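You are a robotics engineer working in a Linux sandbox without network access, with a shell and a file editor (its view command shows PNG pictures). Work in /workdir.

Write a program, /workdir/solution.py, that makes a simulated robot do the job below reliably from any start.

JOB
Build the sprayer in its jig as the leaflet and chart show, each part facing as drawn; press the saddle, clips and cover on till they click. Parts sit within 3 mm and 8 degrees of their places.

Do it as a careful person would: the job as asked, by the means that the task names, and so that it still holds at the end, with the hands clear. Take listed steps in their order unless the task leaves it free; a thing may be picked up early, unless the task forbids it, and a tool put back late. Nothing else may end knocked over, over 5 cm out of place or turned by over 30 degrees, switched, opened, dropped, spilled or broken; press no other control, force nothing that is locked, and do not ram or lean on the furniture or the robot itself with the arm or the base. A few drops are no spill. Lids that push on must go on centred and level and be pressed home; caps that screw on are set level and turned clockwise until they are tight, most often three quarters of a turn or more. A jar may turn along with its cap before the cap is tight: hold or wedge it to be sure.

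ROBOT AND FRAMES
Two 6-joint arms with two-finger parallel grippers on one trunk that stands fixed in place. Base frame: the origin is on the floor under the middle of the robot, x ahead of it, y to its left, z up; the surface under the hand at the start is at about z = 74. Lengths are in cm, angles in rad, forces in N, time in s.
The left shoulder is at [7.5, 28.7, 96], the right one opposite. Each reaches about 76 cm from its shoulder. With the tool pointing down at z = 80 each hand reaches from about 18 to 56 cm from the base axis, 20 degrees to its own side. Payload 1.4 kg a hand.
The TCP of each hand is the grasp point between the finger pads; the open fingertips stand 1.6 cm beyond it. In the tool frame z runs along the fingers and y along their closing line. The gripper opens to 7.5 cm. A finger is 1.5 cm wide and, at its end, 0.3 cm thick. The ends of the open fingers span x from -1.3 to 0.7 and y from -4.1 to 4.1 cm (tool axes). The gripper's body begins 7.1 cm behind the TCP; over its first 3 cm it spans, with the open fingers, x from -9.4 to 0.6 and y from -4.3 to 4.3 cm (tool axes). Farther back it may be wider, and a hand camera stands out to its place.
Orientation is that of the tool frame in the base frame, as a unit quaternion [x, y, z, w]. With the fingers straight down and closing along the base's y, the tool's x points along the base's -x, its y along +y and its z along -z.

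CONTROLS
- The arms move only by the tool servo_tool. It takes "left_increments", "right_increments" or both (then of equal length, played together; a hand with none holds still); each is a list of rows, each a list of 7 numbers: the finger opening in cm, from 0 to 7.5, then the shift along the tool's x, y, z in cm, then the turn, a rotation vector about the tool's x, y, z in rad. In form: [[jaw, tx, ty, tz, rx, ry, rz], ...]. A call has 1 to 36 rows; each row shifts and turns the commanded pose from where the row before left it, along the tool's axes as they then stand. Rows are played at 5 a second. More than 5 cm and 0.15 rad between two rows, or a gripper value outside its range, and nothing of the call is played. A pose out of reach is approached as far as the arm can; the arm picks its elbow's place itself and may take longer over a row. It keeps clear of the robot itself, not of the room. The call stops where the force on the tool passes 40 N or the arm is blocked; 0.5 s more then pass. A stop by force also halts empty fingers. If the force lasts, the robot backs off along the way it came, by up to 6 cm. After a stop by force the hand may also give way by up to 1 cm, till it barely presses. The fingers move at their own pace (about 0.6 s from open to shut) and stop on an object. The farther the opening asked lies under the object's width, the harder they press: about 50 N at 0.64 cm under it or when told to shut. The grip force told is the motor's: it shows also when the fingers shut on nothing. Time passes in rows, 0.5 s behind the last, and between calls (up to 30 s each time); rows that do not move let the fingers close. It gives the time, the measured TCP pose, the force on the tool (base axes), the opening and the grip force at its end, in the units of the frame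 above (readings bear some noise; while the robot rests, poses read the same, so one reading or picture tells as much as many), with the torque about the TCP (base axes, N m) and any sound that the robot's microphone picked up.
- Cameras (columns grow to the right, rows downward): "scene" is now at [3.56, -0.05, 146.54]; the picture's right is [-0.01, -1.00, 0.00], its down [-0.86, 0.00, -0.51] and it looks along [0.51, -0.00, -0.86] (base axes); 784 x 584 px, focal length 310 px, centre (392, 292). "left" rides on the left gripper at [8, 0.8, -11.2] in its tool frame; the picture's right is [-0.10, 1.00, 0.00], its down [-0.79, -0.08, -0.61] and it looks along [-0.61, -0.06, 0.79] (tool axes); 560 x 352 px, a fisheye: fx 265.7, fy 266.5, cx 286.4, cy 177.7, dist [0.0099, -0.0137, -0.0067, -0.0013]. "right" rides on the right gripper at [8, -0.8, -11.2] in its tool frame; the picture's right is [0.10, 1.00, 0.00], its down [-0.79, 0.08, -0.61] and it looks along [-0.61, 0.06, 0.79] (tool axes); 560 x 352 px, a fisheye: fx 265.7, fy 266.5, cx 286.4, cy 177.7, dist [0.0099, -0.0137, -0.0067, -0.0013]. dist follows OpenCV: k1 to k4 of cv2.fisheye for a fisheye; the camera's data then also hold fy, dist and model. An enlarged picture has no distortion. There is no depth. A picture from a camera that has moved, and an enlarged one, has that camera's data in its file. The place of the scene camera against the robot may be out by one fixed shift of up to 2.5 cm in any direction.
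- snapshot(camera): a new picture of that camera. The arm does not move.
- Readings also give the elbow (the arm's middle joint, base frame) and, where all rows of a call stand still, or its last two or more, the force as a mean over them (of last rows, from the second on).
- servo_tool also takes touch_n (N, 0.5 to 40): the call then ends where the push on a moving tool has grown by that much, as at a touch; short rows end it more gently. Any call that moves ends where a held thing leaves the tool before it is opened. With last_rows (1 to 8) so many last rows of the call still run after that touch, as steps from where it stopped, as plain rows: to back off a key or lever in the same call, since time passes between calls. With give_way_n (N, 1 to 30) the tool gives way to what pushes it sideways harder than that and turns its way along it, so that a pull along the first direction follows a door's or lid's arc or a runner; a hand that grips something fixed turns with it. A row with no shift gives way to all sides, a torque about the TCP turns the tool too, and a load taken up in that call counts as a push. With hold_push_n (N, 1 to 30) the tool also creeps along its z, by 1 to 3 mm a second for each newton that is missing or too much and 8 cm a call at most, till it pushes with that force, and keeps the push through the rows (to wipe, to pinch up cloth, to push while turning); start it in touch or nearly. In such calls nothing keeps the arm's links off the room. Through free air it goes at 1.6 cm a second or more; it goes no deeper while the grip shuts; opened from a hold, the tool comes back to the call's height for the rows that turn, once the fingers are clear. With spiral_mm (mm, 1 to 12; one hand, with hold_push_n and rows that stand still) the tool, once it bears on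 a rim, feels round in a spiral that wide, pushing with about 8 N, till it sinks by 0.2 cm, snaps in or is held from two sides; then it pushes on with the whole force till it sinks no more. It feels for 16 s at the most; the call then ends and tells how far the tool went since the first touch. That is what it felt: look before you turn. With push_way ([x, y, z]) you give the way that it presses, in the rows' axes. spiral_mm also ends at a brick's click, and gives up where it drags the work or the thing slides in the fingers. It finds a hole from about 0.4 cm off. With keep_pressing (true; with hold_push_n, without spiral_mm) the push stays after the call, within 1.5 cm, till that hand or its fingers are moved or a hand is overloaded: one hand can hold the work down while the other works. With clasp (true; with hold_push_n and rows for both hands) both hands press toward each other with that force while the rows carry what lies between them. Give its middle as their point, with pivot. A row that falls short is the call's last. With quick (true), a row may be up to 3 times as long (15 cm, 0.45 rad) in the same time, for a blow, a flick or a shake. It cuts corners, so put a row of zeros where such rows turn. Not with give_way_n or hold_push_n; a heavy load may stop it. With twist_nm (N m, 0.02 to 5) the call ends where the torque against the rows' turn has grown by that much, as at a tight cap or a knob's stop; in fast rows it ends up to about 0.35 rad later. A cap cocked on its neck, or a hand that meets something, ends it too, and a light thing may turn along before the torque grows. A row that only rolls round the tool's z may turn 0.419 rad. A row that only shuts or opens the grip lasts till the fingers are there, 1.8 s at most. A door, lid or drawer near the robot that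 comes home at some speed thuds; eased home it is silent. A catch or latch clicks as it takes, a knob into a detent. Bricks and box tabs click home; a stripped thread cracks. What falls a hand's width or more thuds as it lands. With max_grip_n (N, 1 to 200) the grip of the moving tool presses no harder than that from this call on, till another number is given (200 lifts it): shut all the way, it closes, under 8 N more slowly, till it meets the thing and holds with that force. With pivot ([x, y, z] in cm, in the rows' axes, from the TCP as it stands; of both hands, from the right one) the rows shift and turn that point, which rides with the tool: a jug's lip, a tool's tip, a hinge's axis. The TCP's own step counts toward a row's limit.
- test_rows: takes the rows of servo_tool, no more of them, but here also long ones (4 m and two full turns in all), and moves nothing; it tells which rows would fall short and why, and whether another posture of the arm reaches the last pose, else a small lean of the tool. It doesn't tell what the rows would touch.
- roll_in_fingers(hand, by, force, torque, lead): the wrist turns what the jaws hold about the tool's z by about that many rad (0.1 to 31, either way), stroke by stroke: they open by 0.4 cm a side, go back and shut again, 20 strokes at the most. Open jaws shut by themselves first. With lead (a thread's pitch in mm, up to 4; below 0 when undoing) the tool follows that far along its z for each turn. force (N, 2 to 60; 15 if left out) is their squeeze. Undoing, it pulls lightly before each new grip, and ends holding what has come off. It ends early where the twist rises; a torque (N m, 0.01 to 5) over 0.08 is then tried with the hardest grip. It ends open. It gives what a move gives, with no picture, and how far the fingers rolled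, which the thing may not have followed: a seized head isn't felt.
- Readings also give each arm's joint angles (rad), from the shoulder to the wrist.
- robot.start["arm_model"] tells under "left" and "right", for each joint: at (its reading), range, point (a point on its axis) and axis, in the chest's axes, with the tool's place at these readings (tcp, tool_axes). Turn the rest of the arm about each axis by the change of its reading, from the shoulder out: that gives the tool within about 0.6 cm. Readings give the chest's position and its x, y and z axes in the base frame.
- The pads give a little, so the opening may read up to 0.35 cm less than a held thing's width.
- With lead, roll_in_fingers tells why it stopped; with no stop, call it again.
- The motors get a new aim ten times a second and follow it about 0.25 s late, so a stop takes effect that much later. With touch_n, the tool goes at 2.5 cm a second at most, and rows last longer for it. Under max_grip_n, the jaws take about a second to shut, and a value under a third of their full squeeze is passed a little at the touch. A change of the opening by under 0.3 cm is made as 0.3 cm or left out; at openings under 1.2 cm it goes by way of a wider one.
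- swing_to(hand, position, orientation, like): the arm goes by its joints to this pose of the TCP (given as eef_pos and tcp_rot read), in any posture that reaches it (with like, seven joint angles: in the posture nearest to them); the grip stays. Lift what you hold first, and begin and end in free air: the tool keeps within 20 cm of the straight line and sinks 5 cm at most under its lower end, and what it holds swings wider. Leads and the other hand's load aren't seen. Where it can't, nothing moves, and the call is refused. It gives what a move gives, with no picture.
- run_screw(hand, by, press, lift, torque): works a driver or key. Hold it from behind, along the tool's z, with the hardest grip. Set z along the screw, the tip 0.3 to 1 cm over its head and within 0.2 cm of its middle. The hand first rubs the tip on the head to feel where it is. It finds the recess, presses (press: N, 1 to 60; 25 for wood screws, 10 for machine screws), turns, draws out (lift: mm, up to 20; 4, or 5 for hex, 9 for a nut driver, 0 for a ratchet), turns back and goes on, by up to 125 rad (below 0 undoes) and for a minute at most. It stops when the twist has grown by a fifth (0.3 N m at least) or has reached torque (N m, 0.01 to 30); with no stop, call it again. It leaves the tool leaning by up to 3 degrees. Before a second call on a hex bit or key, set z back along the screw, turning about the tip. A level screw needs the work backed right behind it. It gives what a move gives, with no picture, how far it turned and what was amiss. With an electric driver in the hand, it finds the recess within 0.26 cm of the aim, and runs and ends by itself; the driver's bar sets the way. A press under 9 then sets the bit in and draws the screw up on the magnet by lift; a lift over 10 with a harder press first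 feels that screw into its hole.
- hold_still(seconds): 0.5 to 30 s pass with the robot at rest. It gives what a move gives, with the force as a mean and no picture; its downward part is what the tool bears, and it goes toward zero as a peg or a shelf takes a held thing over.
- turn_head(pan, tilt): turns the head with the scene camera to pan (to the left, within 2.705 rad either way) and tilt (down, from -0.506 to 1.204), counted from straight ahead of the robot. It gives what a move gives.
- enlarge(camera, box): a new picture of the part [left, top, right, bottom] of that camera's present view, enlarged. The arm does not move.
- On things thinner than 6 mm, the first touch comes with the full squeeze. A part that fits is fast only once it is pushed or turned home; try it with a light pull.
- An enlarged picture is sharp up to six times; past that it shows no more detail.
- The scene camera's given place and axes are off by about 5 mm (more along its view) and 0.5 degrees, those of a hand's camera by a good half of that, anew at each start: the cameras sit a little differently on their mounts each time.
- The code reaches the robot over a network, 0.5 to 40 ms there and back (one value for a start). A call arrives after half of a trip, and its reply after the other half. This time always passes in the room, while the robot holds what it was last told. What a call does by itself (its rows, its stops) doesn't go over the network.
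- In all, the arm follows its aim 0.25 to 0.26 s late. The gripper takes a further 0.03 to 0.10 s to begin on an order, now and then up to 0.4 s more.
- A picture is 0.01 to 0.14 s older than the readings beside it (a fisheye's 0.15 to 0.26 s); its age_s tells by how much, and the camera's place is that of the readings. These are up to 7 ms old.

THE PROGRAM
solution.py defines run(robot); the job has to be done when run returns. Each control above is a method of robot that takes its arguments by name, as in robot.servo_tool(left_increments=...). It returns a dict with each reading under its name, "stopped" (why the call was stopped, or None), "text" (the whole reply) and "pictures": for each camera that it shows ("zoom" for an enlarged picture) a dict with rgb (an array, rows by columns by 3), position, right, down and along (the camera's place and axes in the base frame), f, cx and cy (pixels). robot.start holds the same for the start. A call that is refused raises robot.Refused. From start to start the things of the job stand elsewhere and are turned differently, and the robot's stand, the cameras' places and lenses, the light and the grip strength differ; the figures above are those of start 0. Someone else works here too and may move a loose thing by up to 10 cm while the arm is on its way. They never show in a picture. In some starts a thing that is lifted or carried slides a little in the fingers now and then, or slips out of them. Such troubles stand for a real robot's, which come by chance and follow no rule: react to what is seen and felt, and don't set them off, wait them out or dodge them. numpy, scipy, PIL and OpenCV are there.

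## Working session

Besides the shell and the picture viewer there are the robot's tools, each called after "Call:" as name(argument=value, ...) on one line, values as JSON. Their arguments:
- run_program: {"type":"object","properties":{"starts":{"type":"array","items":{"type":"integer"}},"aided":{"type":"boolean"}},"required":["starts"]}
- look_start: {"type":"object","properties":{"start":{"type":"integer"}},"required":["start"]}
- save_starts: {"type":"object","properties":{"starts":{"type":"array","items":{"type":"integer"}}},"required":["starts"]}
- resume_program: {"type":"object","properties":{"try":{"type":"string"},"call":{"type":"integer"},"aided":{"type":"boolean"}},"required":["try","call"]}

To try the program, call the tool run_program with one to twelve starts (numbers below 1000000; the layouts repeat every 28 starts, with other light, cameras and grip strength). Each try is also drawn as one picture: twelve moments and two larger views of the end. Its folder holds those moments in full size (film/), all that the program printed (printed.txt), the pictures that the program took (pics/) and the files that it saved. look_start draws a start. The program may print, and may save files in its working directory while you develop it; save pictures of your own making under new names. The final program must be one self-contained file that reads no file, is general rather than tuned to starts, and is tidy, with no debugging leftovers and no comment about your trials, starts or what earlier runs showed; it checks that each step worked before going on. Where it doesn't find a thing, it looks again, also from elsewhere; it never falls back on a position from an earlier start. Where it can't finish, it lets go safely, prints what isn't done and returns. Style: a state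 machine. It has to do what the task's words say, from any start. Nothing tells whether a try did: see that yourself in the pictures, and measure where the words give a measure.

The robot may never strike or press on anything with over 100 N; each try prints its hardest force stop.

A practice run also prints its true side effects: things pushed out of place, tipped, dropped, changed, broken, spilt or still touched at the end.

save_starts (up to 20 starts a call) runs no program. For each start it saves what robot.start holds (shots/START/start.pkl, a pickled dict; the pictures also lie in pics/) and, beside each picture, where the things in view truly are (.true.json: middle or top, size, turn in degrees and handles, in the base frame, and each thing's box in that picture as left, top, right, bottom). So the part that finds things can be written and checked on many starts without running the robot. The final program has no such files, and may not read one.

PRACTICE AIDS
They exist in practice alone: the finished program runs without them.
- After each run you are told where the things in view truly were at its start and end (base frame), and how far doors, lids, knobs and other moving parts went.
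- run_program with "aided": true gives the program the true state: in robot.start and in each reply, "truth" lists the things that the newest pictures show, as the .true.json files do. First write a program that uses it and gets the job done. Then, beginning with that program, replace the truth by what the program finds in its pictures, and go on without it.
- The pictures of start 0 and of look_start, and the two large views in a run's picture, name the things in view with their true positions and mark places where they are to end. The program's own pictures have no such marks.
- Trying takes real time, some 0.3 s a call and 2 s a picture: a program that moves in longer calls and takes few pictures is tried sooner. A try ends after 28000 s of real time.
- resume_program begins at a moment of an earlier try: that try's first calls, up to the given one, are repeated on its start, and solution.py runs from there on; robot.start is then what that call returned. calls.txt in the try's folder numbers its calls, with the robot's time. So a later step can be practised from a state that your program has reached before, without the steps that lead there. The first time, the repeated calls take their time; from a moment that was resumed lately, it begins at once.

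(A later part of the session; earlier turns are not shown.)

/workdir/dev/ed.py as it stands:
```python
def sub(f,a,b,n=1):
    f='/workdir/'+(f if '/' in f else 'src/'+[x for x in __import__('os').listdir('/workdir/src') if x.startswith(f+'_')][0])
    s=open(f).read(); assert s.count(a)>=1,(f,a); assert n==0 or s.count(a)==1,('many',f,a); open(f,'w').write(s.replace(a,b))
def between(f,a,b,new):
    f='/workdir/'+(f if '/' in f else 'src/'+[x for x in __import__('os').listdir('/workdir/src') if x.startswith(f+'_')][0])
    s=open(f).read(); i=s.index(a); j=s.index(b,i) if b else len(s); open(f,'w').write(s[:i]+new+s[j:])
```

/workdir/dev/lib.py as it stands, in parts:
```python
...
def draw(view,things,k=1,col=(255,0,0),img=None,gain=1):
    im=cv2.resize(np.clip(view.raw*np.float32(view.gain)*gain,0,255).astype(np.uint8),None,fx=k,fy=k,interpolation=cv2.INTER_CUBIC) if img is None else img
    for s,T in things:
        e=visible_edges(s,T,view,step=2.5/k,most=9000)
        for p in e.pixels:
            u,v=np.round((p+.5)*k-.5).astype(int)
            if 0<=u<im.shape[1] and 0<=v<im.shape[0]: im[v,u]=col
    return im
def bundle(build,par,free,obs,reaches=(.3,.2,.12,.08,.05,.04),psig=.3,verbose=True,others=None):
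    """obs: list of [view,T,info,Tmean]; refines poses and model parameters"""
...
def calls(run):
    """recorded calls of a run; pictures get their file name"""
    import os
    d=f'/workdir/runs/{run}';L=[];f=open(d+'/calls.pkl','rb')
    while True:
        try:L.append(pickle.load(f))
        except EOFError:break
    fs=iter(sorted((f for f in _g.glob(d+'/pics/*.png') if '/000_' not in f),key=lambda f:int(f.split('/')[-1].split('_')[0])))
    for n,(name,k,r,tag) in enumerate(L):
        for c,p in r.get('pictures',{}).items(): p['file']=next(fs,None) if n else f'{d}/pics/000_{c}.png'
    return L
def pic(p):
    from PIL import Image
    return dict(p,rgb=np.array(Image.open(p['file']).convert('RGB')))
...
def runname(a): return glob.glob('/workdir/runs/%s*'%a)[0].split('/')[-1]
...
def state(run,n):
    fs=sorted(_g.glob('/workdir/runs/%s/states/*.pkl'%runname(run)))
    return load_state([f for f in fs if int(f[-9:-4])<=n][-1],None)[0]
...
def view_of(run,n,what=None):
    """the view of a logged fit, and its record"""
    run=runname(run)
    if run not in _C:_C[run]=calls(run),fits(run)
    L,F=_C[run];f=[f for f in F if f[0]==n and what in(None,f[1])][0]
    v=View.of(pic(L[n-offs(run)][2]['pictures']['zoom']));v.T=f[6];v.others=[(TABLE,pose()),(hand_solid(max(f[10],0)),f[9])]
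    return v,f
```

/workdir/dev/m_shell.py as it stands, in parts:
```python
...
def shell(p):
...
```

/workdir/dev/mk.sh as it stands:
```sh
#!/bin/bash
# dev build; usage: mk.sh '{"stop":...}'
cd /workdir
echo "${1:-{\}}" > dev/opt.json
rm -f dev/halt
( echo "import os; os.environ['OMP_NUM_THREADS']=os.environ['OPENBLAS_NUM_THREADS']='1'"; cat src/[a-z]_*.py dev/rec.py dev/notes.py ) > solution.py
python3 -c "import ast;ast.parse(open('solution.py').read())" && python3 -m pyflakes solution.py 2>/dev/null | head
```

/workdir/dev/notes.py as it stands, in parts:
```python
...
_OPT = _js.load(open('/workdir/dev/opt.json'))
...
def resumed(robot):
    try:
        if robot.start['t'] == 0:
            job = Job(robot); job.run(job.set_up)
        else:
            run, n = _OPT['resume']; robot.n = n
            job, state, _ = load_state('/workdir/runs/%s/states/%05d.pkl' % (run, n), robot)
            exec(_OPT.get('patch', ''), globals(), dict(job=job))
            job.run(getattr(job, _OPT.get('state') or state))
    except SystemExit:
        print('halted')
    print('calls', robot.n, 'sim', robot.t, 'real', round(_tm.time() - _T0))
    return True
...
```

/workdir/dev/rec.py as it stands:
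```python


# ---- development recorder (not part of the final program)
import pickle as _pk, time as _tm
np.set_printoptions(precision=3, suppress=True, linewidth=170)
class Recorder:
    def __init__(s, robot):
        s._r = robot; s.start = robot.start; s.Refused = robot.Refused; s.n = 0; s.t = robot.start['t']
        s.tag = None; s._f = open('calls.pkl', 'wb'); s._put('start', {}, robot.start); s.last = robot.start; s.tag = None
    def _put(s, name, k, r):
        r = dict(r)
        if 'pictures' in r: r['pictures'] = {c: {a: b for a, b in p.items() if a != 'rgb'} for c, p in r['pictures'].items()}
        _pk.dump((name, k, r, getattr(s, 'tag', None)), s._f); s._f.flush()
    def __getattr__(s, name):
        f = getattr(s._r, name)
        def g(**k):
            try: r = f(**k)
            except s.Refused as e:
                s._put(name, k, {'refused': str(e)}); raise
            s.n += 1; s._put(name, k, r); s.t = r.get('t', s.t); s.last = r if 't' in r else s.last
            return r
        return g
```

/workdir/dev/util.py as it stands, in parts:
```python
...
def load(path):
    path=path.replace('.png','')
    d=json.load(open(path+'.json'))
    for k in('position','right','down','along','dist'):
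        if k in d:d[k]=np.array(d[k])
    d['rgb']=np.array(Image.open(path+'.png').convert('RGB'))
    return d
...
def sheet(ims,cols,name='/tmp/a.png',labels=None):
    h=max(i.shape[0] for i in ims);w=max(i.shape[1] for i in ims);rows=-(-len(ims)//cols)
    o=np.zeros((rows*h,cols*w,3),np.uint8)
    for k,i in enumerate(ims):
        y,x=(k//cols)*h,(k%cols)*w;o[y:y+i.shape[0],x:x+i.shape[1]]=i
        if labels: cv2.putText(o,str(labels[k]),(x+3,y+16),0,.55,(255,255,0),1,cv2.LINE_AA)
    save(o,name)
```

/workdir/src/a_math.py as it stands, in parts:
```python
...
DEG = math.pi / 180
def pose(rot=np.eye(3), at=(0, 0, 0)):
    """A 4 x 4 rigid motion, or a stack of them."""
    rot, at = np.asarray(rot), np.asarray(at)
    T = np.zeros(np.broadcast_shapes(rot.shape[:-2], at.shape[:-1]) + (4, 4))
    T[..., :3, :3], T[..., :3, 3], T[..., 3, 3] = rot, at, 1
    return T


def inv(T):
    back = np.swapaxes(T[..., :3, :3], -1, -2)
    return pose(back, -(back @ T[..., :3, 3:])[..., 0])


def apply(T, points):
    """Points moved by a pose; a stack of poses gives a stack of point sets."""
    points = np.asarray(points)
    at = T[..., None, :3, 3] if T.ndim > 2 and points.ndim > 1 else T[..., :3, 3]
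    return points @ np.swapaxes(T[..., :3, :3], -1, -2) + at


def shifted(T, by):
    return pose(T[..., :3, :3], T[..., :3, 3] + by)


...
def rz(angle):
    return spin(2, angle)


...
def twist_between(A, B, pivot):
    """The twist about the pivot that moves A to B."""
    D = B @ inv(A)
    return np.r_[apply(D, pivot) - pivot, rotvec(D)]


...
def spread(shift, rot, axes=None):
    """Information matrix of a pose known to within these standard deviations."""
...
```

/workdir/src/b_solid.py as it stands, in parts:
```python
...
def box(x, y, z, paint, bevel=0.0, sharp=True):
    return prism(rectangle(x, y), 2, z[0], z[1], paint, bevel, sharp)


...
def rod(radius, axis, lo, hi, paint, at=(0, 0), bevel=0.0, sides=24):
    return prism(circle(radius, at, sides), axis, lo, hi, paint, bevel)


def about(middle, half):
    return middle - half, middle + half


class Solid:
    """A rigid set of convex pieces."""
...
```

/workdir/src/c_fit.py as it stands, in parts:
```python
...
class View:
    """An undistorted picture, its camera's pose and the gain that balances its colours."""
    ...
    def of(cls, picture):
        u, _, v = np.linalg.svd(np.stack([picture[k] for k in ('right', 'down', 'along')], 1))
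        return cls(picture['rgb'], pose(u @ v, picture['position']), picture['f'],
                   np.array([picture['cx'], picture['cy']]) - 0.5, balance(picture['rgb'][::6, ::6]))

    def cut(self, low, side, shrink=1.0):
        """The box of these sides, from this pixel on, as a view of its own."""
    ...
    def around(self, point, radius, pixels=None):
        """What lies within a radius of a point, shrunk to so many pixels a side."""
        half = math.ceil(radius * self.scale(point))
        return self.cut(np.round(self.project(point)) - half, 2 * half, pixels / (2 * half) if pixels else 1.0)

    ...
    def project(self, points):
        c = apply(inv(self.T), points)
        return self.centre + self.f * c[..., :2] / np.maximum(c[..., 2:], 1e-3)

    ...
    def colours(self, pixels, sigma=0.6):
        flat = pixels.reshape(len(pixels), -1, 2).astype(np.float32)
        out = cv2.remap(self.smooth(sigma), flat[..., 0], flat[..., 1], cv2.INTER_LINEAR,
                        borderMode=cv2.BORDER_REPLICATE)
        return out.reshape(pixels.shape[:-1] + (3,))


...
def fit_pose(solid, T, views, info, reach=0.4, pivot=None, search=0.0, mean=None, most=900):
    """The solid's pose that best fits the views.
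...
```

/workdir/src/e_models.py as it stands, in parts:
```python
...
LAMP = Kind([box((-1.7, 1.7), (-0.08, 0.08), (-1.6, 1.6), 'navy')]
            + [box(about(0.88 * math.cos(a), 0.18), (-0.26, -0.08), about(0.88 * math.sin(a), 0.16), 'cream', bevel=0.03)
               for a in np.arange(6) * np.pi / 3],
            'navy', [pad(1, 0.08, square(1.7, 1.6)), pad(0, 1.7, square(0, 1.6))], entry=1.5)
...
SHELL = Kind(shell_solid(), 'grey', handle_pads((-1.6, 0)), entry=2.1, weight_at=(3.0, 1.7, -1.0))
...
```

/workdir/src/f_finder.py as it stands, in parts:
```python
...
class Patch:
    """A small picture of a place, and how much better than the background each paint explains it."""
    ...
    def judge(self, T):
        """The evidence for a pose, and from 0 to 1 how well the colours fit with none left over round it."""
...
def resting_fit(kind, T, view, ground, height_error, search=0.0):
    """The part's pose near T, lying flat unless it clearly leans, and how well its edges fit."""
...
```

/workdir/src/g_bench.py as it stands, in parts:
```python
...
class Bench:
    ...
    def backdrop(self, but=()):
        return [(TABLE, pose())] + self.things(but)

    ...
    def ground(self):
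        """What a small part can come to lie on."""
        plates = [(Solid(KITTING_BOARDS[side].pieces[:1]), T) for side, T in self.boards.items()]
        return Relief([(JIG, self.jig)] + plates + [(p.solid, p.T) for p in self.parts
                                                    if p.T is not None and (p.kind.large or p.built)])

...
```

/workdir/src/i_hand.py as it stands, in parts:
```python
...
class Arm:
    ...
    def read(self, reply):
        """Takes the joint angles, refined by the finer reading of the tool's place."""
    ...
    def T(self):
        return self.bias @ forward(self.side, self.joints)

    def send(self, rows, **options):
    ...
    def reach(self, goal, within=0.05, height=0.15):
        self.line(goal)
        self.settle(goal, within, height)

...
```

```bash
cd /workdir/dev; cat > t.py <<'E'
from lib import *
L=calls('019_start0')
for n in (244,245,246,247,274,276,277,278):
    name,k,r,_=L[n-234];h='left' if n<260 else 'right'
    if name=='servo_tool':print(n,r[h+'_joint angles'],r[h+'_ft_torque'],r[h+'_contact_force'],r[h+'_finger_gap'],r[h+'_gripper_force'])
job=state('019',276);S=job.bench.shell.T
print(inv(S)@job.part.T, inv(S)@job.arm.T, job.move.grip)
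ims=[]
for n in (273,275,279):
    v,f=view_of('019',n);ims.append(draw(v,[(SHELL.solid,S),(LAMP.solid,f[4])]))
sheet(ims,3)
E
python3 t.py
```

```text
244 [0.003, 0.483, 0.0, 2.07, 0.602, 1.571, -0.014] [-0.01, -0.01, 0.03] [1.0, -0.5, 0.7] 1.0 0.0
245 [0.005, 0.483, 0.0, 2.07, 0.602, 1.562, -0.023] [0.01, 0.04, 0.06] [-0.1, 0.0, -0.2] 1.0 0.0
246 [0.005, 0.483, 0.0, 2.07, 0.602, 1.567, -0.021] [-0.01, -0.01, 0.01] [0.4, -0.4, 1.2] 0.06 43.1
247 [0.003, 0.429, 0.0, 2.039, 0.686, 1.566, -0.023] [0.02, -0.05, 0.01] [0.0, -0.5, -0.5] 0.06 42.8
274 [0.641, 0.733, 0.0, 1.429, 0.7, 1.239, -0.894] [-0.03, 0.05, -0.02] [0.2, -0.1, 1.2] 0.97 0.1
276 [0.654, 0.791, 0.0, 1.407, 0.675, 1.234, -0.902] [-0.02, 0.01, 0.0] [-2.4, -0.5, 0.4] 0.97 0.1
277 [0.654, 0.791, 0.0, 1.403, 0.679, 1.232, -0.937] [0.01, -0.12, 0.46] [-2.3, -2.4, 1.0] 0.07 48.4
278 [0.654, 0.768, 0.0, 1.363, 0.745, 1.232, -0.963] [0.03, 0.03, 0.35] [-2.5, -2.3, -1.8] 0.07 48.2
[[-0.011 -0.999  0.033 -8.14 ]
 [ 1.    -0.012 -0.005  4.814]
 [ 0.005  0.033  0.999  0.308]
 [ 0.     0.     0.     1.   ]] [[-0.003 -0.999 -0.032 -8.022]
 [-0.922 -0.01   0.387  2.997]
 [-0.387  0.031 -0.921  2.848]
 [ 0.     0.     0.     1.   ]] [[-0.924  0.     0.383 -1.813]
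 [ 0.     1.     0.     0.   ]
 [-0.383  0.    -0.924  2.549]
 [ 0.     0.     0.     1.   ]]
```

View /tmp/a.png

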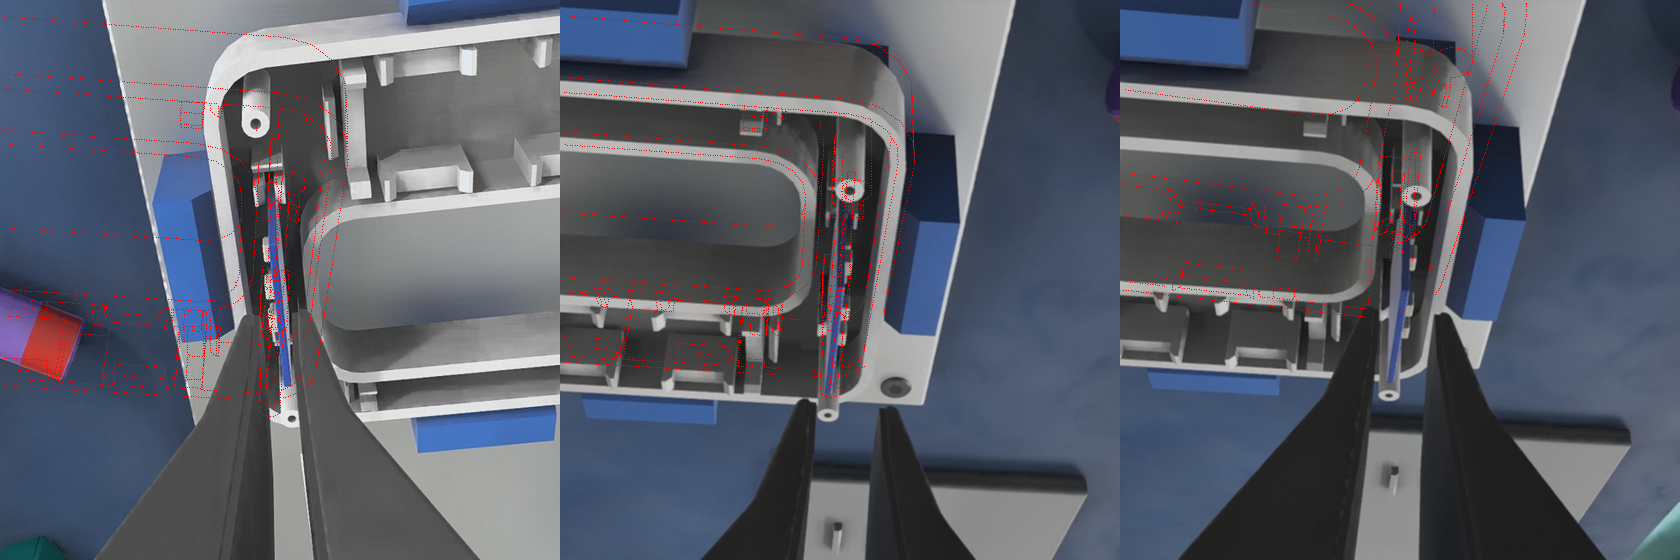

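```bash
cd /workdir/dev; ls ../runs/019_start0/pics | head -8 | tr '\n' ' '; ls ../runs/019_start0/pics | wc -l; python3 - <<'E'
from ed import *
sub('dev/lib.py',"""    fs=iter(sorted((f for f in _g.glob(d+'/pics/*.png') if '/000_' not in f),key=lambda f:int(f.split('/')[-1].split('_')[0])))
""","""    fs=sorted((f for f in _g.glob(d+'/pics/*.png') if '/000_' not in f),key=lambda f:int(f.split('/')[-1].split('_')[0]))
    if L[0][2]['t']>0: fs=fs[len(fs)-sum(len(r.get('pictures',{})) for _,_,r,_ in L[1:]):]
    fs=iter(fs)
""")
E
cat > t.py <<'E'
from lib import *
job=state('019',276);S=job.bench.shell.T
ims=[]
for n in (273,275,279):
    v,f=view_of('019',n)
    fit=fit_pose(SHELL.solid,S,[v],spread(.8,.08),.5,f[9][:3,3],1.2)
    fit=fit_pose(SHELL.solid,fit.T,[v],spread(.8,.08),.3,f[9][:3,3])
    d=twist_between(S,fit.T,f[9][:3,3]);print(n,round(fit.score,2),d[:3],d[3:]/DEG)
    w=v.cut(np.array([130,90]),np.array([300,380]));w.others=v.others
    ims.append(draw(w,[(SHELL.solid,fit.T)],k=2,gain=1.3))
sheet(ims,3)
E
python3 t.py
```

```text
272_zoom.json 272_zoom.png 275_zoom.json 275_zoom.png 277_zoom.json 277_zoom.png 287_zoom.json 287_zoom.png 28
273 0.65 [0.009 0.122 0.015] [ 0.272 -0.04  -0.214]
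275 0.69 [0.005 0.098 0.035] [ 0.197  0.03  -0.371]
279 0.7 [ 0.813 -0.026  1.845] [ 0.938  6.701 -1.714]
```

View /tmp/a.png

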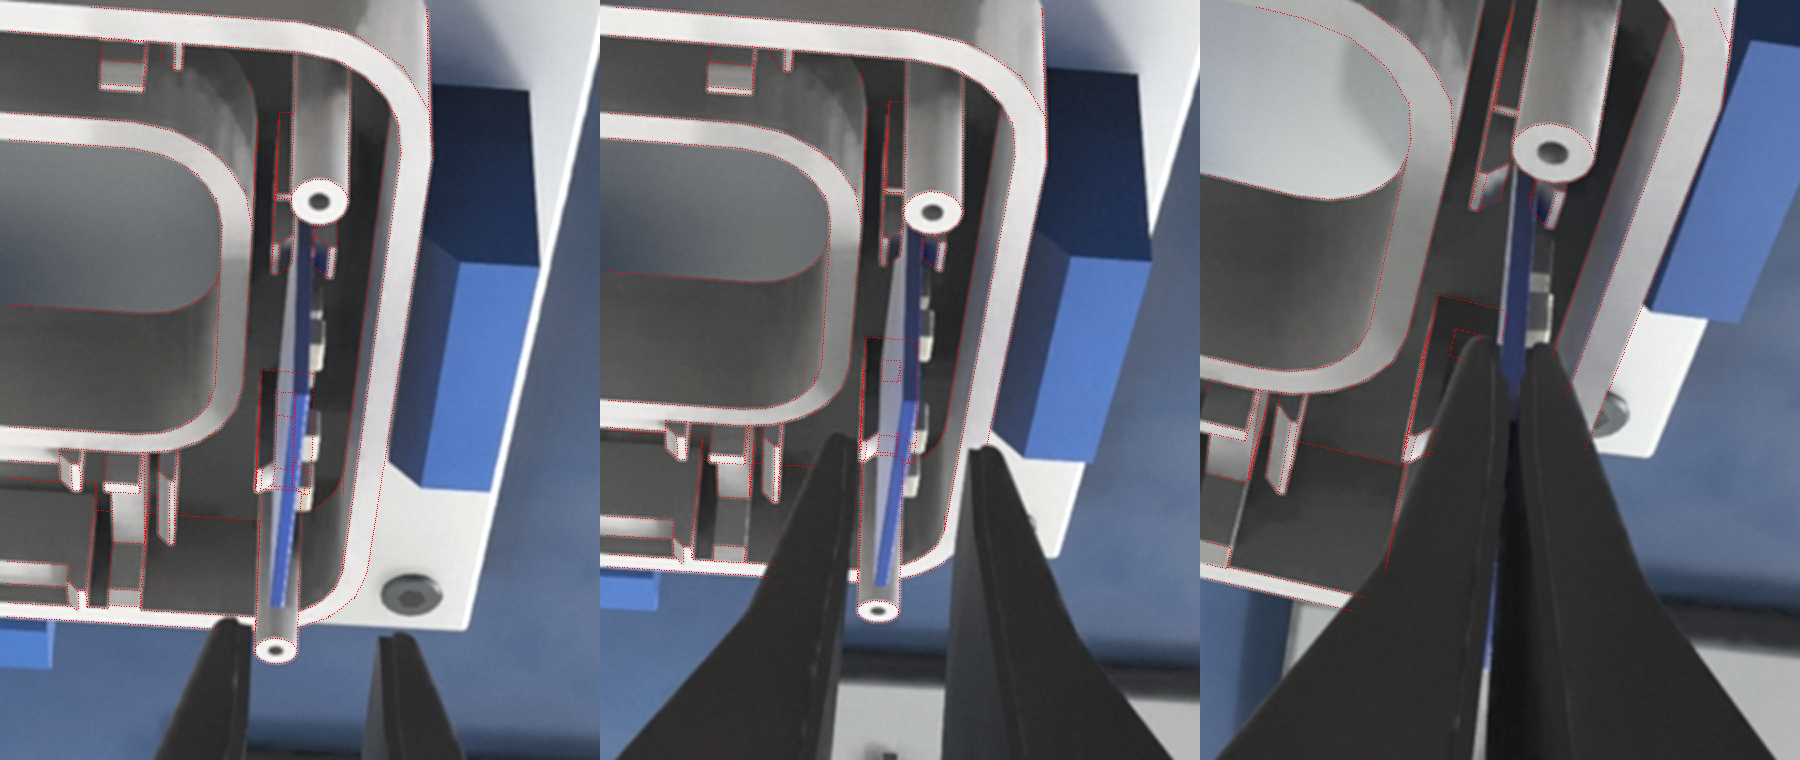

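```bash
cd /workdir/dev; cat > t.py <<'E'
from lib import *
job=state('019',237);b=job.bench;p=job.part
FL=pose(rz(np.pi))
ims=[]
for n in (237,239,248,250,257,270,273,275):
    v,f=view_of('019',n);v.others=b.backdrop([p])+v.others[1:]
    out=[]
    for F in (pose(),FL):
        fit=fit_pose(LAMP.solid,f[4]@F,[v],spread(.1,.02),.2)
        out+=[round(fit.score,2),round(fit.count),np.round(Patch(LAMP,v,fit.T[:3,3],1.3).judge(fit.T),2)]
    print(n,*out)
    if n in(237,239,248): ims.append(draw(v.around(fit.T[:3,3],2.6),[(LAMP.solid,fit.T)],k=2,gain=1.2))
L=calls('014_start0');tiles=[pic(r['pictures']['zoom']) for n,k,r,t in L[1:] if n=='enlarge'][:8]
v=View.of(dict(tiles[0],rgb=np.vstack([np.hstack([t['rgb'] for t in tiles[:4]]),np.hstack([t['rgb'] for t in tiles[4:8]])])));v.T=b.jig@b.scene_camera
v.others=b.backdrop(b.parts)
for F in (pose(),FL):
    fit=resting_fit(LAMP,p.T@F,v.around(p.T[:3,3],6),b.ground(),.05)
    print('scene',round(fit.score,2),round(fit.count),np.round(Patch(LAMP,v,fit.T[:3,3],1.3).judge(fit.T),2))
    ims.append(draw(v.around(fit.T[:3,3],2.6),[(LAMP.solid,fit.T)],k=5,gain=1.2))
sheet(ims,3)
J=pickle.load(open('/tmp/truth20.pkl','rb'));print([tuple(J[n][0][:2,3].round()) for n in range(20)])
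E
python3 t.py | sed 's/np.float64//g'
```

```text
237 0.58 103 [422.42   0.8 ] 0.68 112 [374.82   0.84]
239 0.56 111 [416.11   0.82] 0.61 107 [361.97   0.8 ]
248 0.8 24 [-238.22    0.35] 0.8 24 [-351.32    0.19]
250 0.92 22 [-165.3     0.46] 0.91 21 [-327.42    0.18]
257 0.92 22 [-229.67    0.45] 0.92 22 [-381.03    0.16]
270 0.65 113 [185.18   0.62] 0.79 118 [229.69   0.77]
273 0.43 174 [145.34   0.75] 0.63 112 [98.8   0.68]
275 0.57 148 [126.12   0.78] 0.42 130 [75.72  0.65]
scene 0.1 77 [-152.07    0.42]
scene 0.19 92 [-210.16    0.37]
[((54.0), (-4.0)), ((51.0), (3.0)), ((57.0), (1.0)), ((45.0), (-4.0)), ((58.0), (8.0)), ((53.0), (3.0)), ((47.0), (-4.0)), ((52.0), (8.0)), ((51.0), (8.0)), ((55.0), (7.0)), ((51.0), (2.0)), ((61.0), (3.0)), ((57.0), (9.0)), ((51.0), (1.0)), ((52.0), (6.0)), ((61.0), (-2.0)), ((63.0), (-3.0)), ((46.0), (-4.0)), ((56.0), (5.0)), ((50.0), (7.0))]
```

View /tmp/a.png

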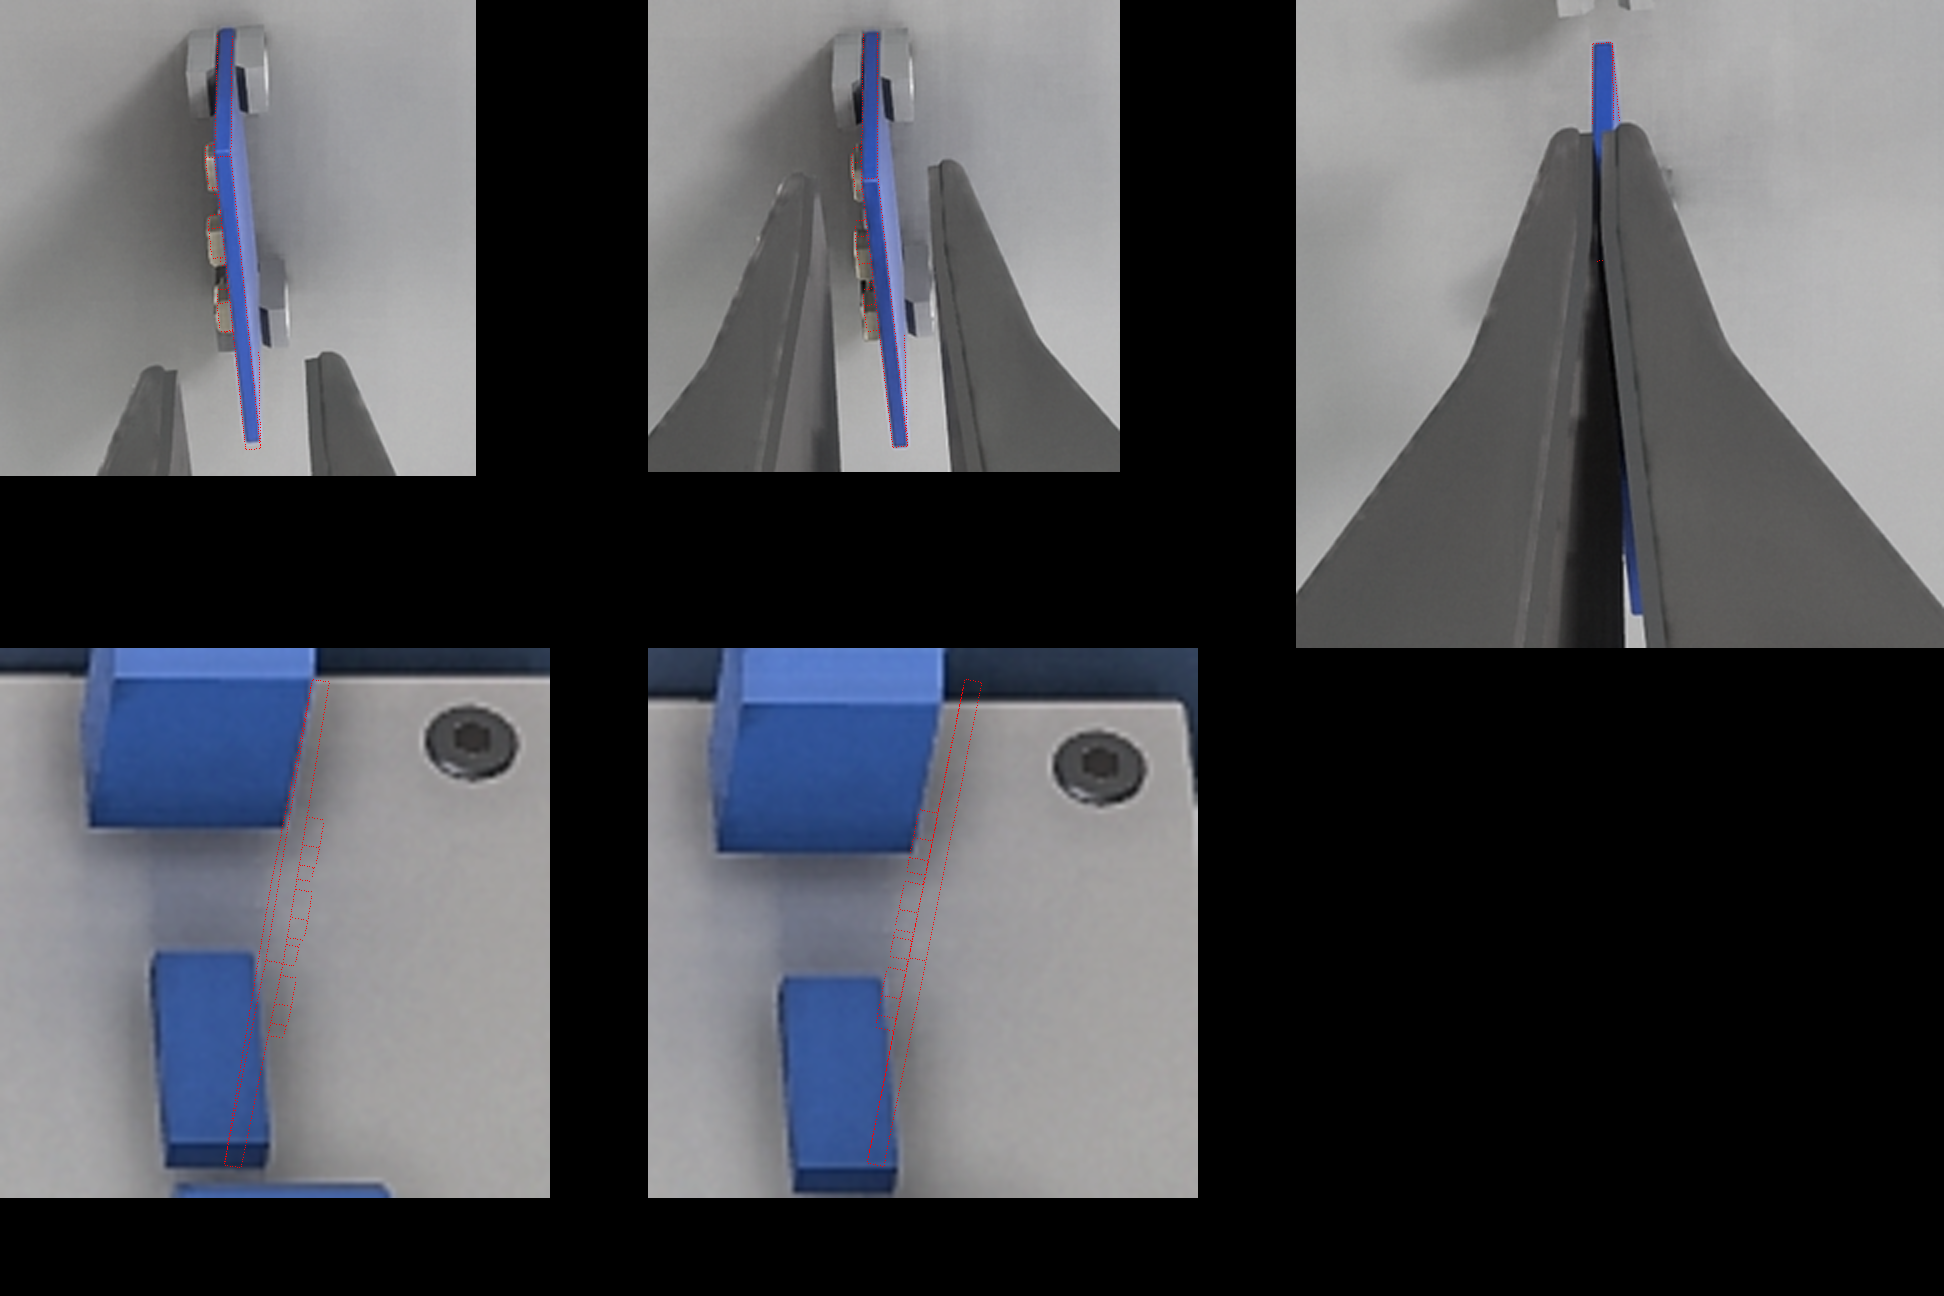

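```bash
cd /workdir/dev; cat >> lib.py <<'E'
def scene_of(run,k=0):
    L=calls(runname(run));tiles=[r['pictures']['zoom'] for n,a,r,t in L[1:] if n=='enlarge' and a['camera']=='scene'][8*k:8*k+8];tiles=[pic(t) for t in tiles]
    v=View.of(dict(tiles[0],rgb=np.vstack([np.hstack([t['rgb'] for t in tiles[:4]]),np.hstack([t['rgb'] for t in tiles[4:8]])])))
    v.T=View.of(pic([r['pictures']['scene'] for n,a,r,t in L[1:] if n=='snapshot'][k])).T
    return v
E
cat > t.py <<'E'
from lib import *
job=state('019',237);b=job.bench;p=b.parts[6]
FL=pose(rz(np.pi))
ims=[]
for n in (237,239,270,273,275):
    v,f=view_of('019',n);v.others=b.backdrop([p])+v.others[1:]
    out=[]
    for F in (pose(),FL):
        fit=fit_pose(LAMP.solid,f[4]@F,[v],spread(.1,.02),.2)
        out+=[round(fit.score,2),round(fit.count),np.round(Patch(LAMP,v,fit.T[:3,3],1.3).judge(fit.T),2)]
    print(n,*out)
v=scene_of('014');v.T=b.jig@b.scene_camera
v.others=b.backdrop(b.parts)
print(p.T,inv(b.boards[1])@p.T)
for F in (pose(),FL):
    fit=resting_fit(LAMP,p.T@F,v.around(p.T[:3,3],6),b.ground(),.05)
    print('scene',round(fit.score,2),round(fit.count),np.round(Patch(LAMP,v,fit.T[:3,3],1.3).judge(fit.T),2))
    ims.append(draw(v.around(fit.T[:3,3],2.6),[(LAMP.solid,fit.T)],k=4,gain=1.2))
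ims.append(draw(v.around(fit.T[:3,3],2.6),[],k=4,gain=1.2))
sheet(ims,3)
E
python3 t.py | sed 's/np.float64//g'
```

```text
237 0.41 165 [376.65   0.8 ] 0.68 112 [377.86   0.84]
239 0.52 117 [245.71   0.64] 0.61 107 [361.97   0.8 ]
270 0.65 113 [185.18   0.62] 0.79 118 [229.69   0.77]
273 0.43 174 [145.34   0.75] 0.63 112 [98.8   0.68]
275 0.57 148 [126.12   0.78] 0.42 130 [75.72  0.65]
[[-1.    -0.028  0.001 36.074]
 [ 0.028 -1.    -0.001 29.7  ]
 [ 0.001 -0.001  1.    76.402]
 [ 0.     0.     0.     1.   ]] [[-1.    -0.004  0.001 -2.581]
 [ 0.004 -1.    -0.001  2.469]
 [ 0.001 -0.001  1.     1.603]
 [ 0.     0.     0.     1.   ]]
scene 0.81 50 [831.32   0.69]
scene 0.56 100 [919.14   0.69]
```

View /tmp/a.png

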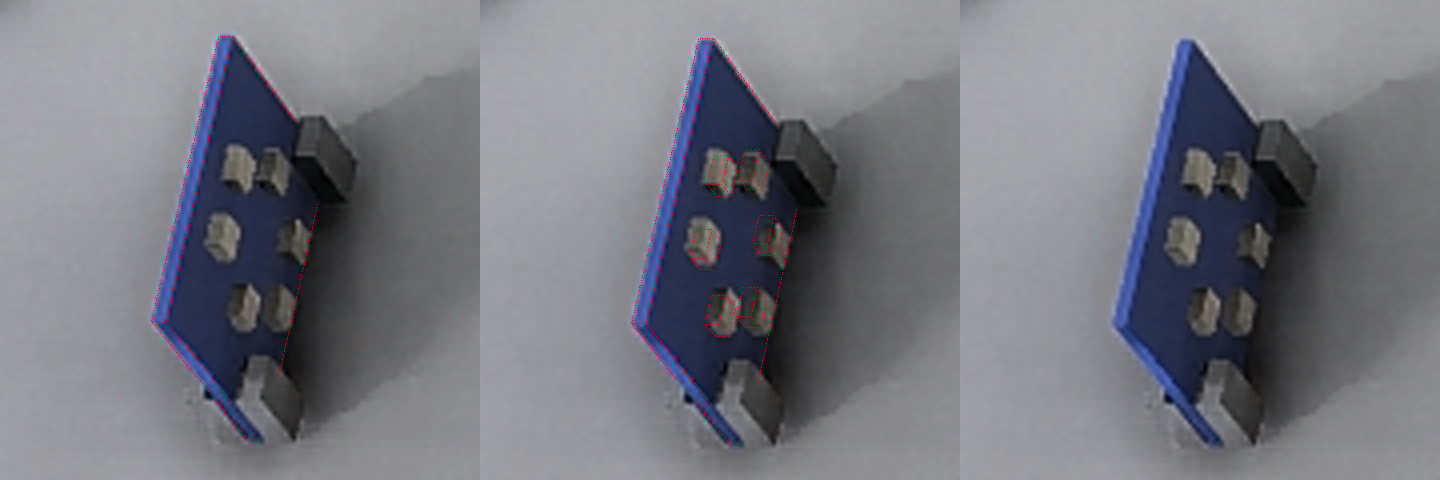

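```bash
cd /workdir/dev; cat > t.py <<'E'
from lib import *
job=state('019',237);b=job.bench;p=b.parts[6]
FL=pose(rz(np.pi));obs=[]
bare=Solid(LAMP.solid.pieces[:1])
for n in (237,239,270,273,275):
    v,f=view_of('019',n);v.others=b.backdrop([p])+v.others[1:]
    T=f[4]@FL if n<260 else b.shell.T@pose(rz(-np.pi/2),(-8.09,4.75,.3))
    fit=fit_pose(bare,T,[v],spread(.3,.02),.3,search=.4);print(n,fit.score)
    obs.append([v,fit.T,spread(.3,.02),fit.T])
v=scene_of('014');v.T=b.jig@b.scene_camera;v.others=b.backdrop(b.parts);obs.append([v.around(p.T[:3,3],6),p.T@FL,spread(.3,.02),p.T@FL])
def build(q): return Solid([box((-1.7,1.7),(-q['t'],q['t']),(-1.6,1.6),'navy')]+[rod(q['a'],1,-q['h'],-.08,'cream',(q['r']*math.cos(a),q['z']+q['r']*math.sin(a)),sides=12,bevel=.02) if ROD else box(about(q['r']*math.cos(a),q['a']),(-q['h'],-.08),about(q['z']+q['r']*math.sin(a),q['b']),'cream',bevel=.03) for a in np.arange(6)*np.pi/3])
for ROD in (1,0):
    par=bundle(build,dict(t=.08,r=.9,z=-.05,a=.19,b=.17,h=.27),'trzabh',obs,reaches=(.15,.12,.08,.05))
ims=[]
for v,T,*_ in obs:
    w=v.around(T[:3,3],2.2,200);ims.append(draw(w,[(build(par),T)],k=2,gain=1.2))
sheet(ims,3)
E
python3 t.py | sed 's/np.float64//g'
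```

```text
237 0.7090078671445681
239 0.7284889788171174
270 0.5274725345015231
273 0.5451292495777399
275 0.5012854781200334
scores [0.7  0.67 0.57 0.48 0.49 0.61]
t=0.079, r=0.960, z=0.067(0.02), a=0.173, b=0.170(0.30), h=0.283
scores [0.71 0.65 0.58 0.55 0.54 0.57]
t=0.078, r=0.854, z=0.190, a=0.196, b=0.179, h=0.281
```

View /tmp/a.png

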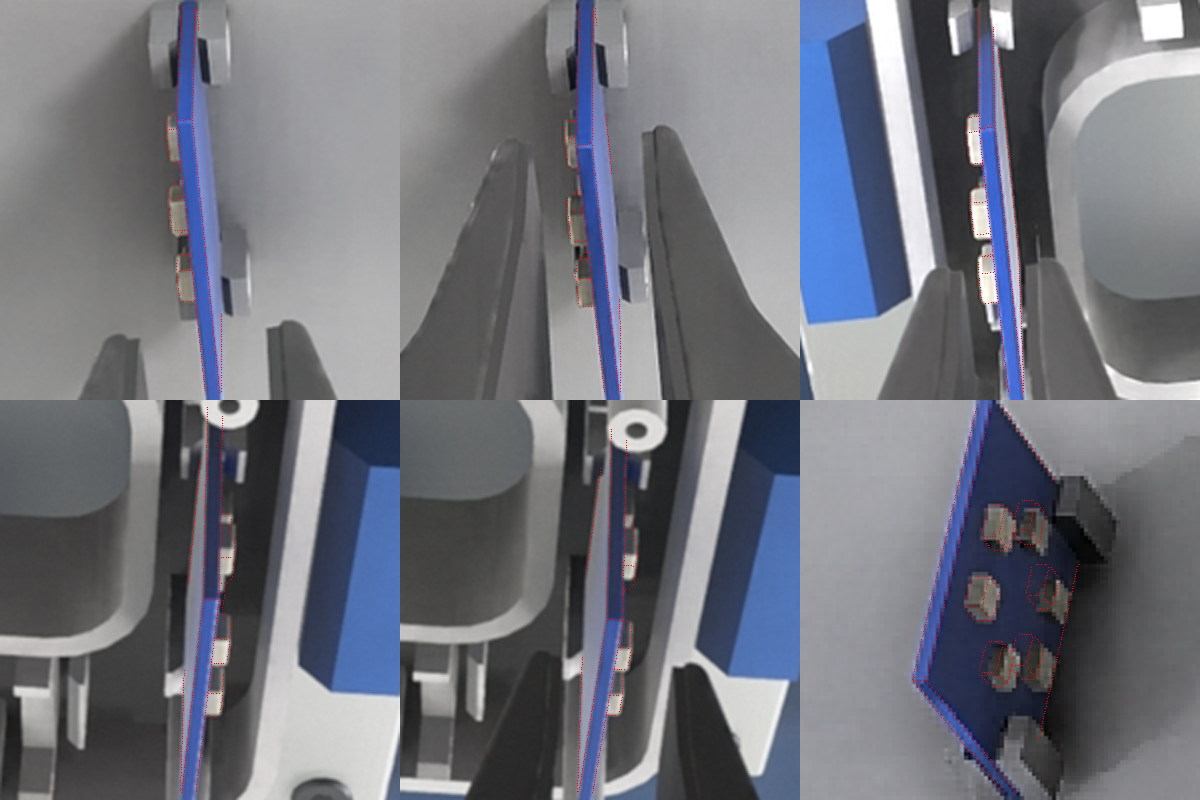

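```bash
cd /workdir/dev; cat > t.py <<'E'
from lib import *
job=state('019',237);b=job.bench;p=b.parts[6]
FL=pose(rz(np.pi));ims=[]
bare=Solid(LAMP.solid.pieces[:1])
v=scene_of('014');v.T=b.jig@b.scene_camera;v.others=b.backdrop(b.parts)
T=fit_pose(bare,p.T@FL,[v.around(p.T[:3,3],6)],spread(.3,.02),.2).T
g=np.linspace(-2,2,401)
for y in(-.08,-.26):
    P=np.stack([*np.meshgrid(g,-g)],-1);P=np.stack([P[...,0],0*P[...,0]+y,P[...,1]],-1)
    im=np.clip(v.colours(v.project(apply(T,P)),.3)*400,0,255).astype(np.uint8)
    im[::50,::4]=(255,0,0);im[::4,::50]=(255,0,0);ims.append(im)
sheet(ims,2)
E
python3 t.py
```

```text
(no output)
```

View /tmp/a.png

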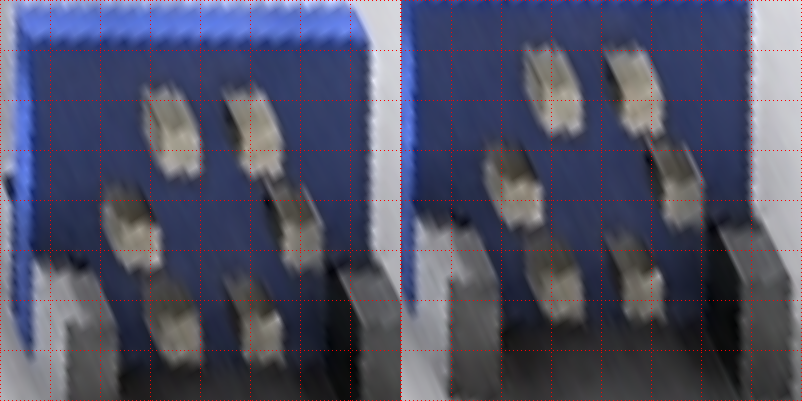

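```bash
cd /workdir/dev; python3 - <<'E'
from ed import *
sub('e',"box(about(0.88 * math.cos(a), 0.18), (-0.26, -0.08), about(0.88 * math.sin(a), 0.16), 'cream', bevel=0.03)","box(about(0.8 * math.cos(a), 0.18), (-0.28, -0.08), about(1.09 * math.sin(a), 0.18), 'cream', bevel=0.02)")
sub('dev/notes.py',"            exec(_OPT.get('patch', ''), globals(), dict(job=job))\n","""            exec(_OPT.get('patch', ''), dict(globals(), job=job))
            if _OPT.get('x'): exec(open('/workdir/dev/' + _OPT['x']).read(), dict(globals(), job=job))
""")
E
cat >> notes.py <<'E'
def true_of(job, name):
    return ' '.join('%s y%.0f t%d' % (x['centre'], x['yaw'], x['tilt']) for x in job.robot.last.get('truth') or [] if name in x['name'])
E
cat > x1.py <<'E'
arm=job.arm;T0=arm.T;h=arm.name
def jaw(w,f=None,rows=3):
    t=job.robot.t;arm.jaw=w;arm.send([[w]+[0.]*6]*rows,**({'max_grip_n':f} if f else {}));r=job.robot.last
    print('jaw',w,f,'-> gap',arm.gap,'grip',r[h+'_gripper_force'],'F',arm.force,'tq',r[h+'_ft_torque'],'dt %.1f'%(r['t']-t),true_of(job,'lamp'))
for w in (.55,.22,.1,.02,0.,1.0): jaw(w)
for w in (.4,.05,0.,1.0): jaw(w,5)
jaw(0.,5);jaw(0.,15);jaw(0.,30);jaw(1.0,200)
print('deeper');arm.reach(shifted(T0,(1.2,0,-.9)));jaw(.4);jaw(.05);jaw(0.);jaw(1.2)
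print('off centre, stepwise');arm.reach(shifted(T0,.25*T0[:3,1]));jaw(.6);jaw(.3);jaw(0.);jaw(1.0)
print('off centre, at once');arm.reach(shifted(T0,.25*T0[:3,1]));jaw(0.);jaw(1.0)
raise SystemExit
E
./mk.sh '{"resume":["019_start0",245],"x":"x1.py"}'; grep -n "^24[3-6]\|^ *24[3-6]" ../runs/019_start0/calls.txt | cut -c1-150
```

```text
243:243 386.6 s servo_tool
244:244 387.6 s servo_tool
245:245 388.5 s servo_tool
246:246 390.1 s servo_tool
```

Call:
resume_program(try="019_start0", call=245, aided=true)

```text
start 0: the program ran to its end; ended at 439 s after 42 calls; force stops 0; side effects: none; picture: runs/020_start0/film.png
truly, at the start (base frame, cm): lower shell middle [58.9, 27.9, 75.8], turned -93.0 degrees; pump motor middle [39.7, 12.3, 75.3], turned 53.0 degrees; water pump middle [33.3, 13.5, 75.7], turned -171.0 degrees; inline filter middle [36.4, 18.2, 75.7], turned -15.0 degrees; inlet valve middle [34.3, 42.0, 75.6], turned -11.0 degrees; lamp board middle [35.7, 30.0, 76.4], turned -90.0 degrees; brass jet middle [35.4, 5.6, 74.8], turned -95.0 degrees; battery cell middle [34.0, 0.0, 74.9], turned -122.0 degrees; control board middle [38.4, -33.2, 76.1], turned -84.0 degrees; charging board middle [41.6, -39.1, 76.1], turned -84.0 degrees; trigger switch middle [57.8, -20.0, 75.1], turned -51.0 degrees; motor saddle middle [42.4, 43.7, 74.6], turned -127.0 degrees; cell clip middle [35.8, -19.1, 74.6], turned 64.0 degrees; cell clip middle [33.2, -10.8, 74.6], turned 110.0 degrees; vented cover middle [56.7, -34.3, 75.3], turned -92.0 degrees; kitting board middle [38.3, 27.5, 75.0], turned -90.0 degrees
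truly, at the end (base frame, cm): lower shell middle [50.8, -3.0, 77.3], turned -90.0 degrees; pump motor middle [56.8, 3.3, 78.0], turned -92.0 degrees; water pump middle [56.8, -1.2, 78.1], turned -90.0 degrees; inline filter middle [56.8, -5.4, 78.0], turned -90.0 degrees; inlet valve middle [56.0, -9.1, 78.2], turned -90.0 degrees; lamp board middle [35.7, 30.1, 76.4], turned -91.0 degrees; brass jet middle [56.7, -12.7, 78.0], turned -75.0 degrees; battery cell middle [34.0, 0.0, 74.9], turned -122.0 degrees; control board middle [38.4, -33.2, 76.1], turned -84.0 degrees; charging board middle [41.6, -39.1, 76.1], turned -84.0 degrees; trigger switch middle [57.8, -20.0, 75.1], turned -51.0 degrees; motor saddle middle [42.4, 43.7, 74.6], turned -127.0 degrees; cell clip middle [35.8, -19.1, 74.6], turned 64.0 degrees; cell clip middle [33.2, -10.8, 74.6], turned 110.0 degrees; vented cover middle [56.7, -34.3, 75.3], turned -92.0 degrees; kitting board middle [38.3, 27.6, 75.0], turned -90.0 degrees
5.7, 30.0, 76.4] y-90 t0
jaw 0.1 None -> gap 0.06 grip 49.8 F [0.5 0.3 0.4] tq [0.01, 0.0, -0.02] dt 1.3 [35.7, 29.9, 76.4] y-90 t0
jaw 0.02 None -> gap 0.06 grip 50.0 F [ 0.4  0.5 -0.6] tq [0.01, 0.05, 0.0] dt 1.2 [35.7, 29.9, 76.4] y-90 t0
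jaw 0.0 None -> gap 0.06 grip 50.0 F [ 0.9  0.2 -0.3] tq [-0.02, 0.04, -0.01] dt 1.1 [35.7, 29.9, 76.4] y-90 t0
jaw 1.0 None -> gap 1.06 grip 0.0 F [ 0.   0.4 -0.1] tq [0.02, -0.01, 0.02] dt 1.4 [35.7, 29.9, 76.4] y-90 t0
jaw 0.4 5 -> gap 0.51 grip 0.0 F [ 0.8 -0.1 -1.2] tq [0.0, -0.02, -0.01] dt 1.3 [35.7, 29.9, 76.4] y-90 t0
jaw 0.05 5 -> gap 0.07 grip 32.3 F [ 0.3  0.  -0.1] tq [-0.03, -0.04, 0.06] dt 1.4 [35.7, 29.9, 76.4] y-90 t0
jaw 0.0 5 -> gap 0.07 grip 32.9 F [-0.5  0.1 -0.6] tq [0.01, 0.0, 0.02] dt 1.1 [35.7, 29.9, 76.4] y-90 t0
jaw 1.0 5 -> gap 0.94 grip 0.2 F [-0.8  0.5 -0.9] tq [-0.01, 0.0, 0.03] dt 1.3 [35.7, 29.9, 76.4] y-90 t0
jaw 0.0 5 -> gap 0.06 grip 50.2 F [0.8 1.7 1. ] tq [-0.01, 0.0, 0.0] dt 1.4 [35.7, 29.9, 76.4] y-90 t0
jaw 0.0 15 -> gap 0.06 grip 49.9 F [0.1 0.  0.6] tq [-0.04, -0.01, 0.02] dt 1.2 [35.7, 29.9, 76.4] y-90 t0
jaw 0.0 30 -> gap 0.06 grip 49.7 F [-1.4  0.6 -0.9] tq [0.0, 0.0, 0.01] dt 1.1 [35.7, 29.9, 76.4] y-90 t0
jaw 1.0 200 -> gap 1.06 grip 0.0 F [-0.8 -0.3 -0.2] tq [-0.01, -0.02, 0.03] dt 1.3 [35.7, 29.9, 76.4] y-90 t0
deeper
jaw 0.4 None -> gap 0.32 grip 0.1 F [ 0.3 -0.1 -0.8] tq [-0.01, -0.02, 0.02] dt 1.3 [35.7, 29.9, 76.4] y-90 t0
jaw 0.05 None -> gap 0.07 grip 49.9 F [ 0.  -0.8 -0.1] tq [0.01, 0.03, 0.01] dt 1.2 [35.7, 29.9, 76.4] y-90 t0
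jaw 0.0 None -> gap 0.07 grip 49.7 F [-0.2  0.1 -1.2] tq [-0.01, 0.01, 0.03] dt 1.1 [35.7, 29.9, 76.4] y-90 t0
jaw 1.2 None -> gap 1.17 grip 0.0 F [ 0.1 -0.5 -0.1] tq [0.0, -0.01, 0.01] dt 1.4 [35.7, 29.9, 76.4] y-90 t0
off centre, stepwise
jaw 0.6 None -> gap 0.54 grip 0.1 F [ 0.7  0.4 -1.1] tq [0.0, -0.03, 0.02] dt 1.3 [35.7, 29.9, 76.4] y-90 t0
jaw 0.3 None -> gap 0.38 grip 0.0 F [ 1.5 -1.4  0.6] tq [0.04, 0.01, 0.03] dt 2.2 [35.7, 30.0, 76.4] y-90 t3
jaw 0.0 None -> gap 0.06 grip 50.3 F [ 0.8  0.2 -0.1] tq [-0.03, 0.05, 0.03] dt 1.2 [35.7, 30.0, 76.4] y-90 t0
jaw 1.0 None -> gap 1.06 grip 0.0 F [ 1.3 -0.5 -0.4] tq [-0.02, 0.03, 0.02] dt 1.3 [35.7, 30.0, 76.4] y-90 t0
off centre, at once
jaw 0.0 None -> gap 0.06 grip 50.2 F [0.4 0.4 0.6] tq [0.0, -0.03, 0.0] dt 1.4 [35.7, 30.1, 76.4] y-91 t0
jaw 1.0 None -> gap 1.06 grip 0.0 F [-1.2  0.1 -0.8] tq [-0.01, -0.02, 0.01] dt 1.1 [35.7, 30.1, 76.4] y-91 t0
halted
calls 287 sim 439.1 real 42
```

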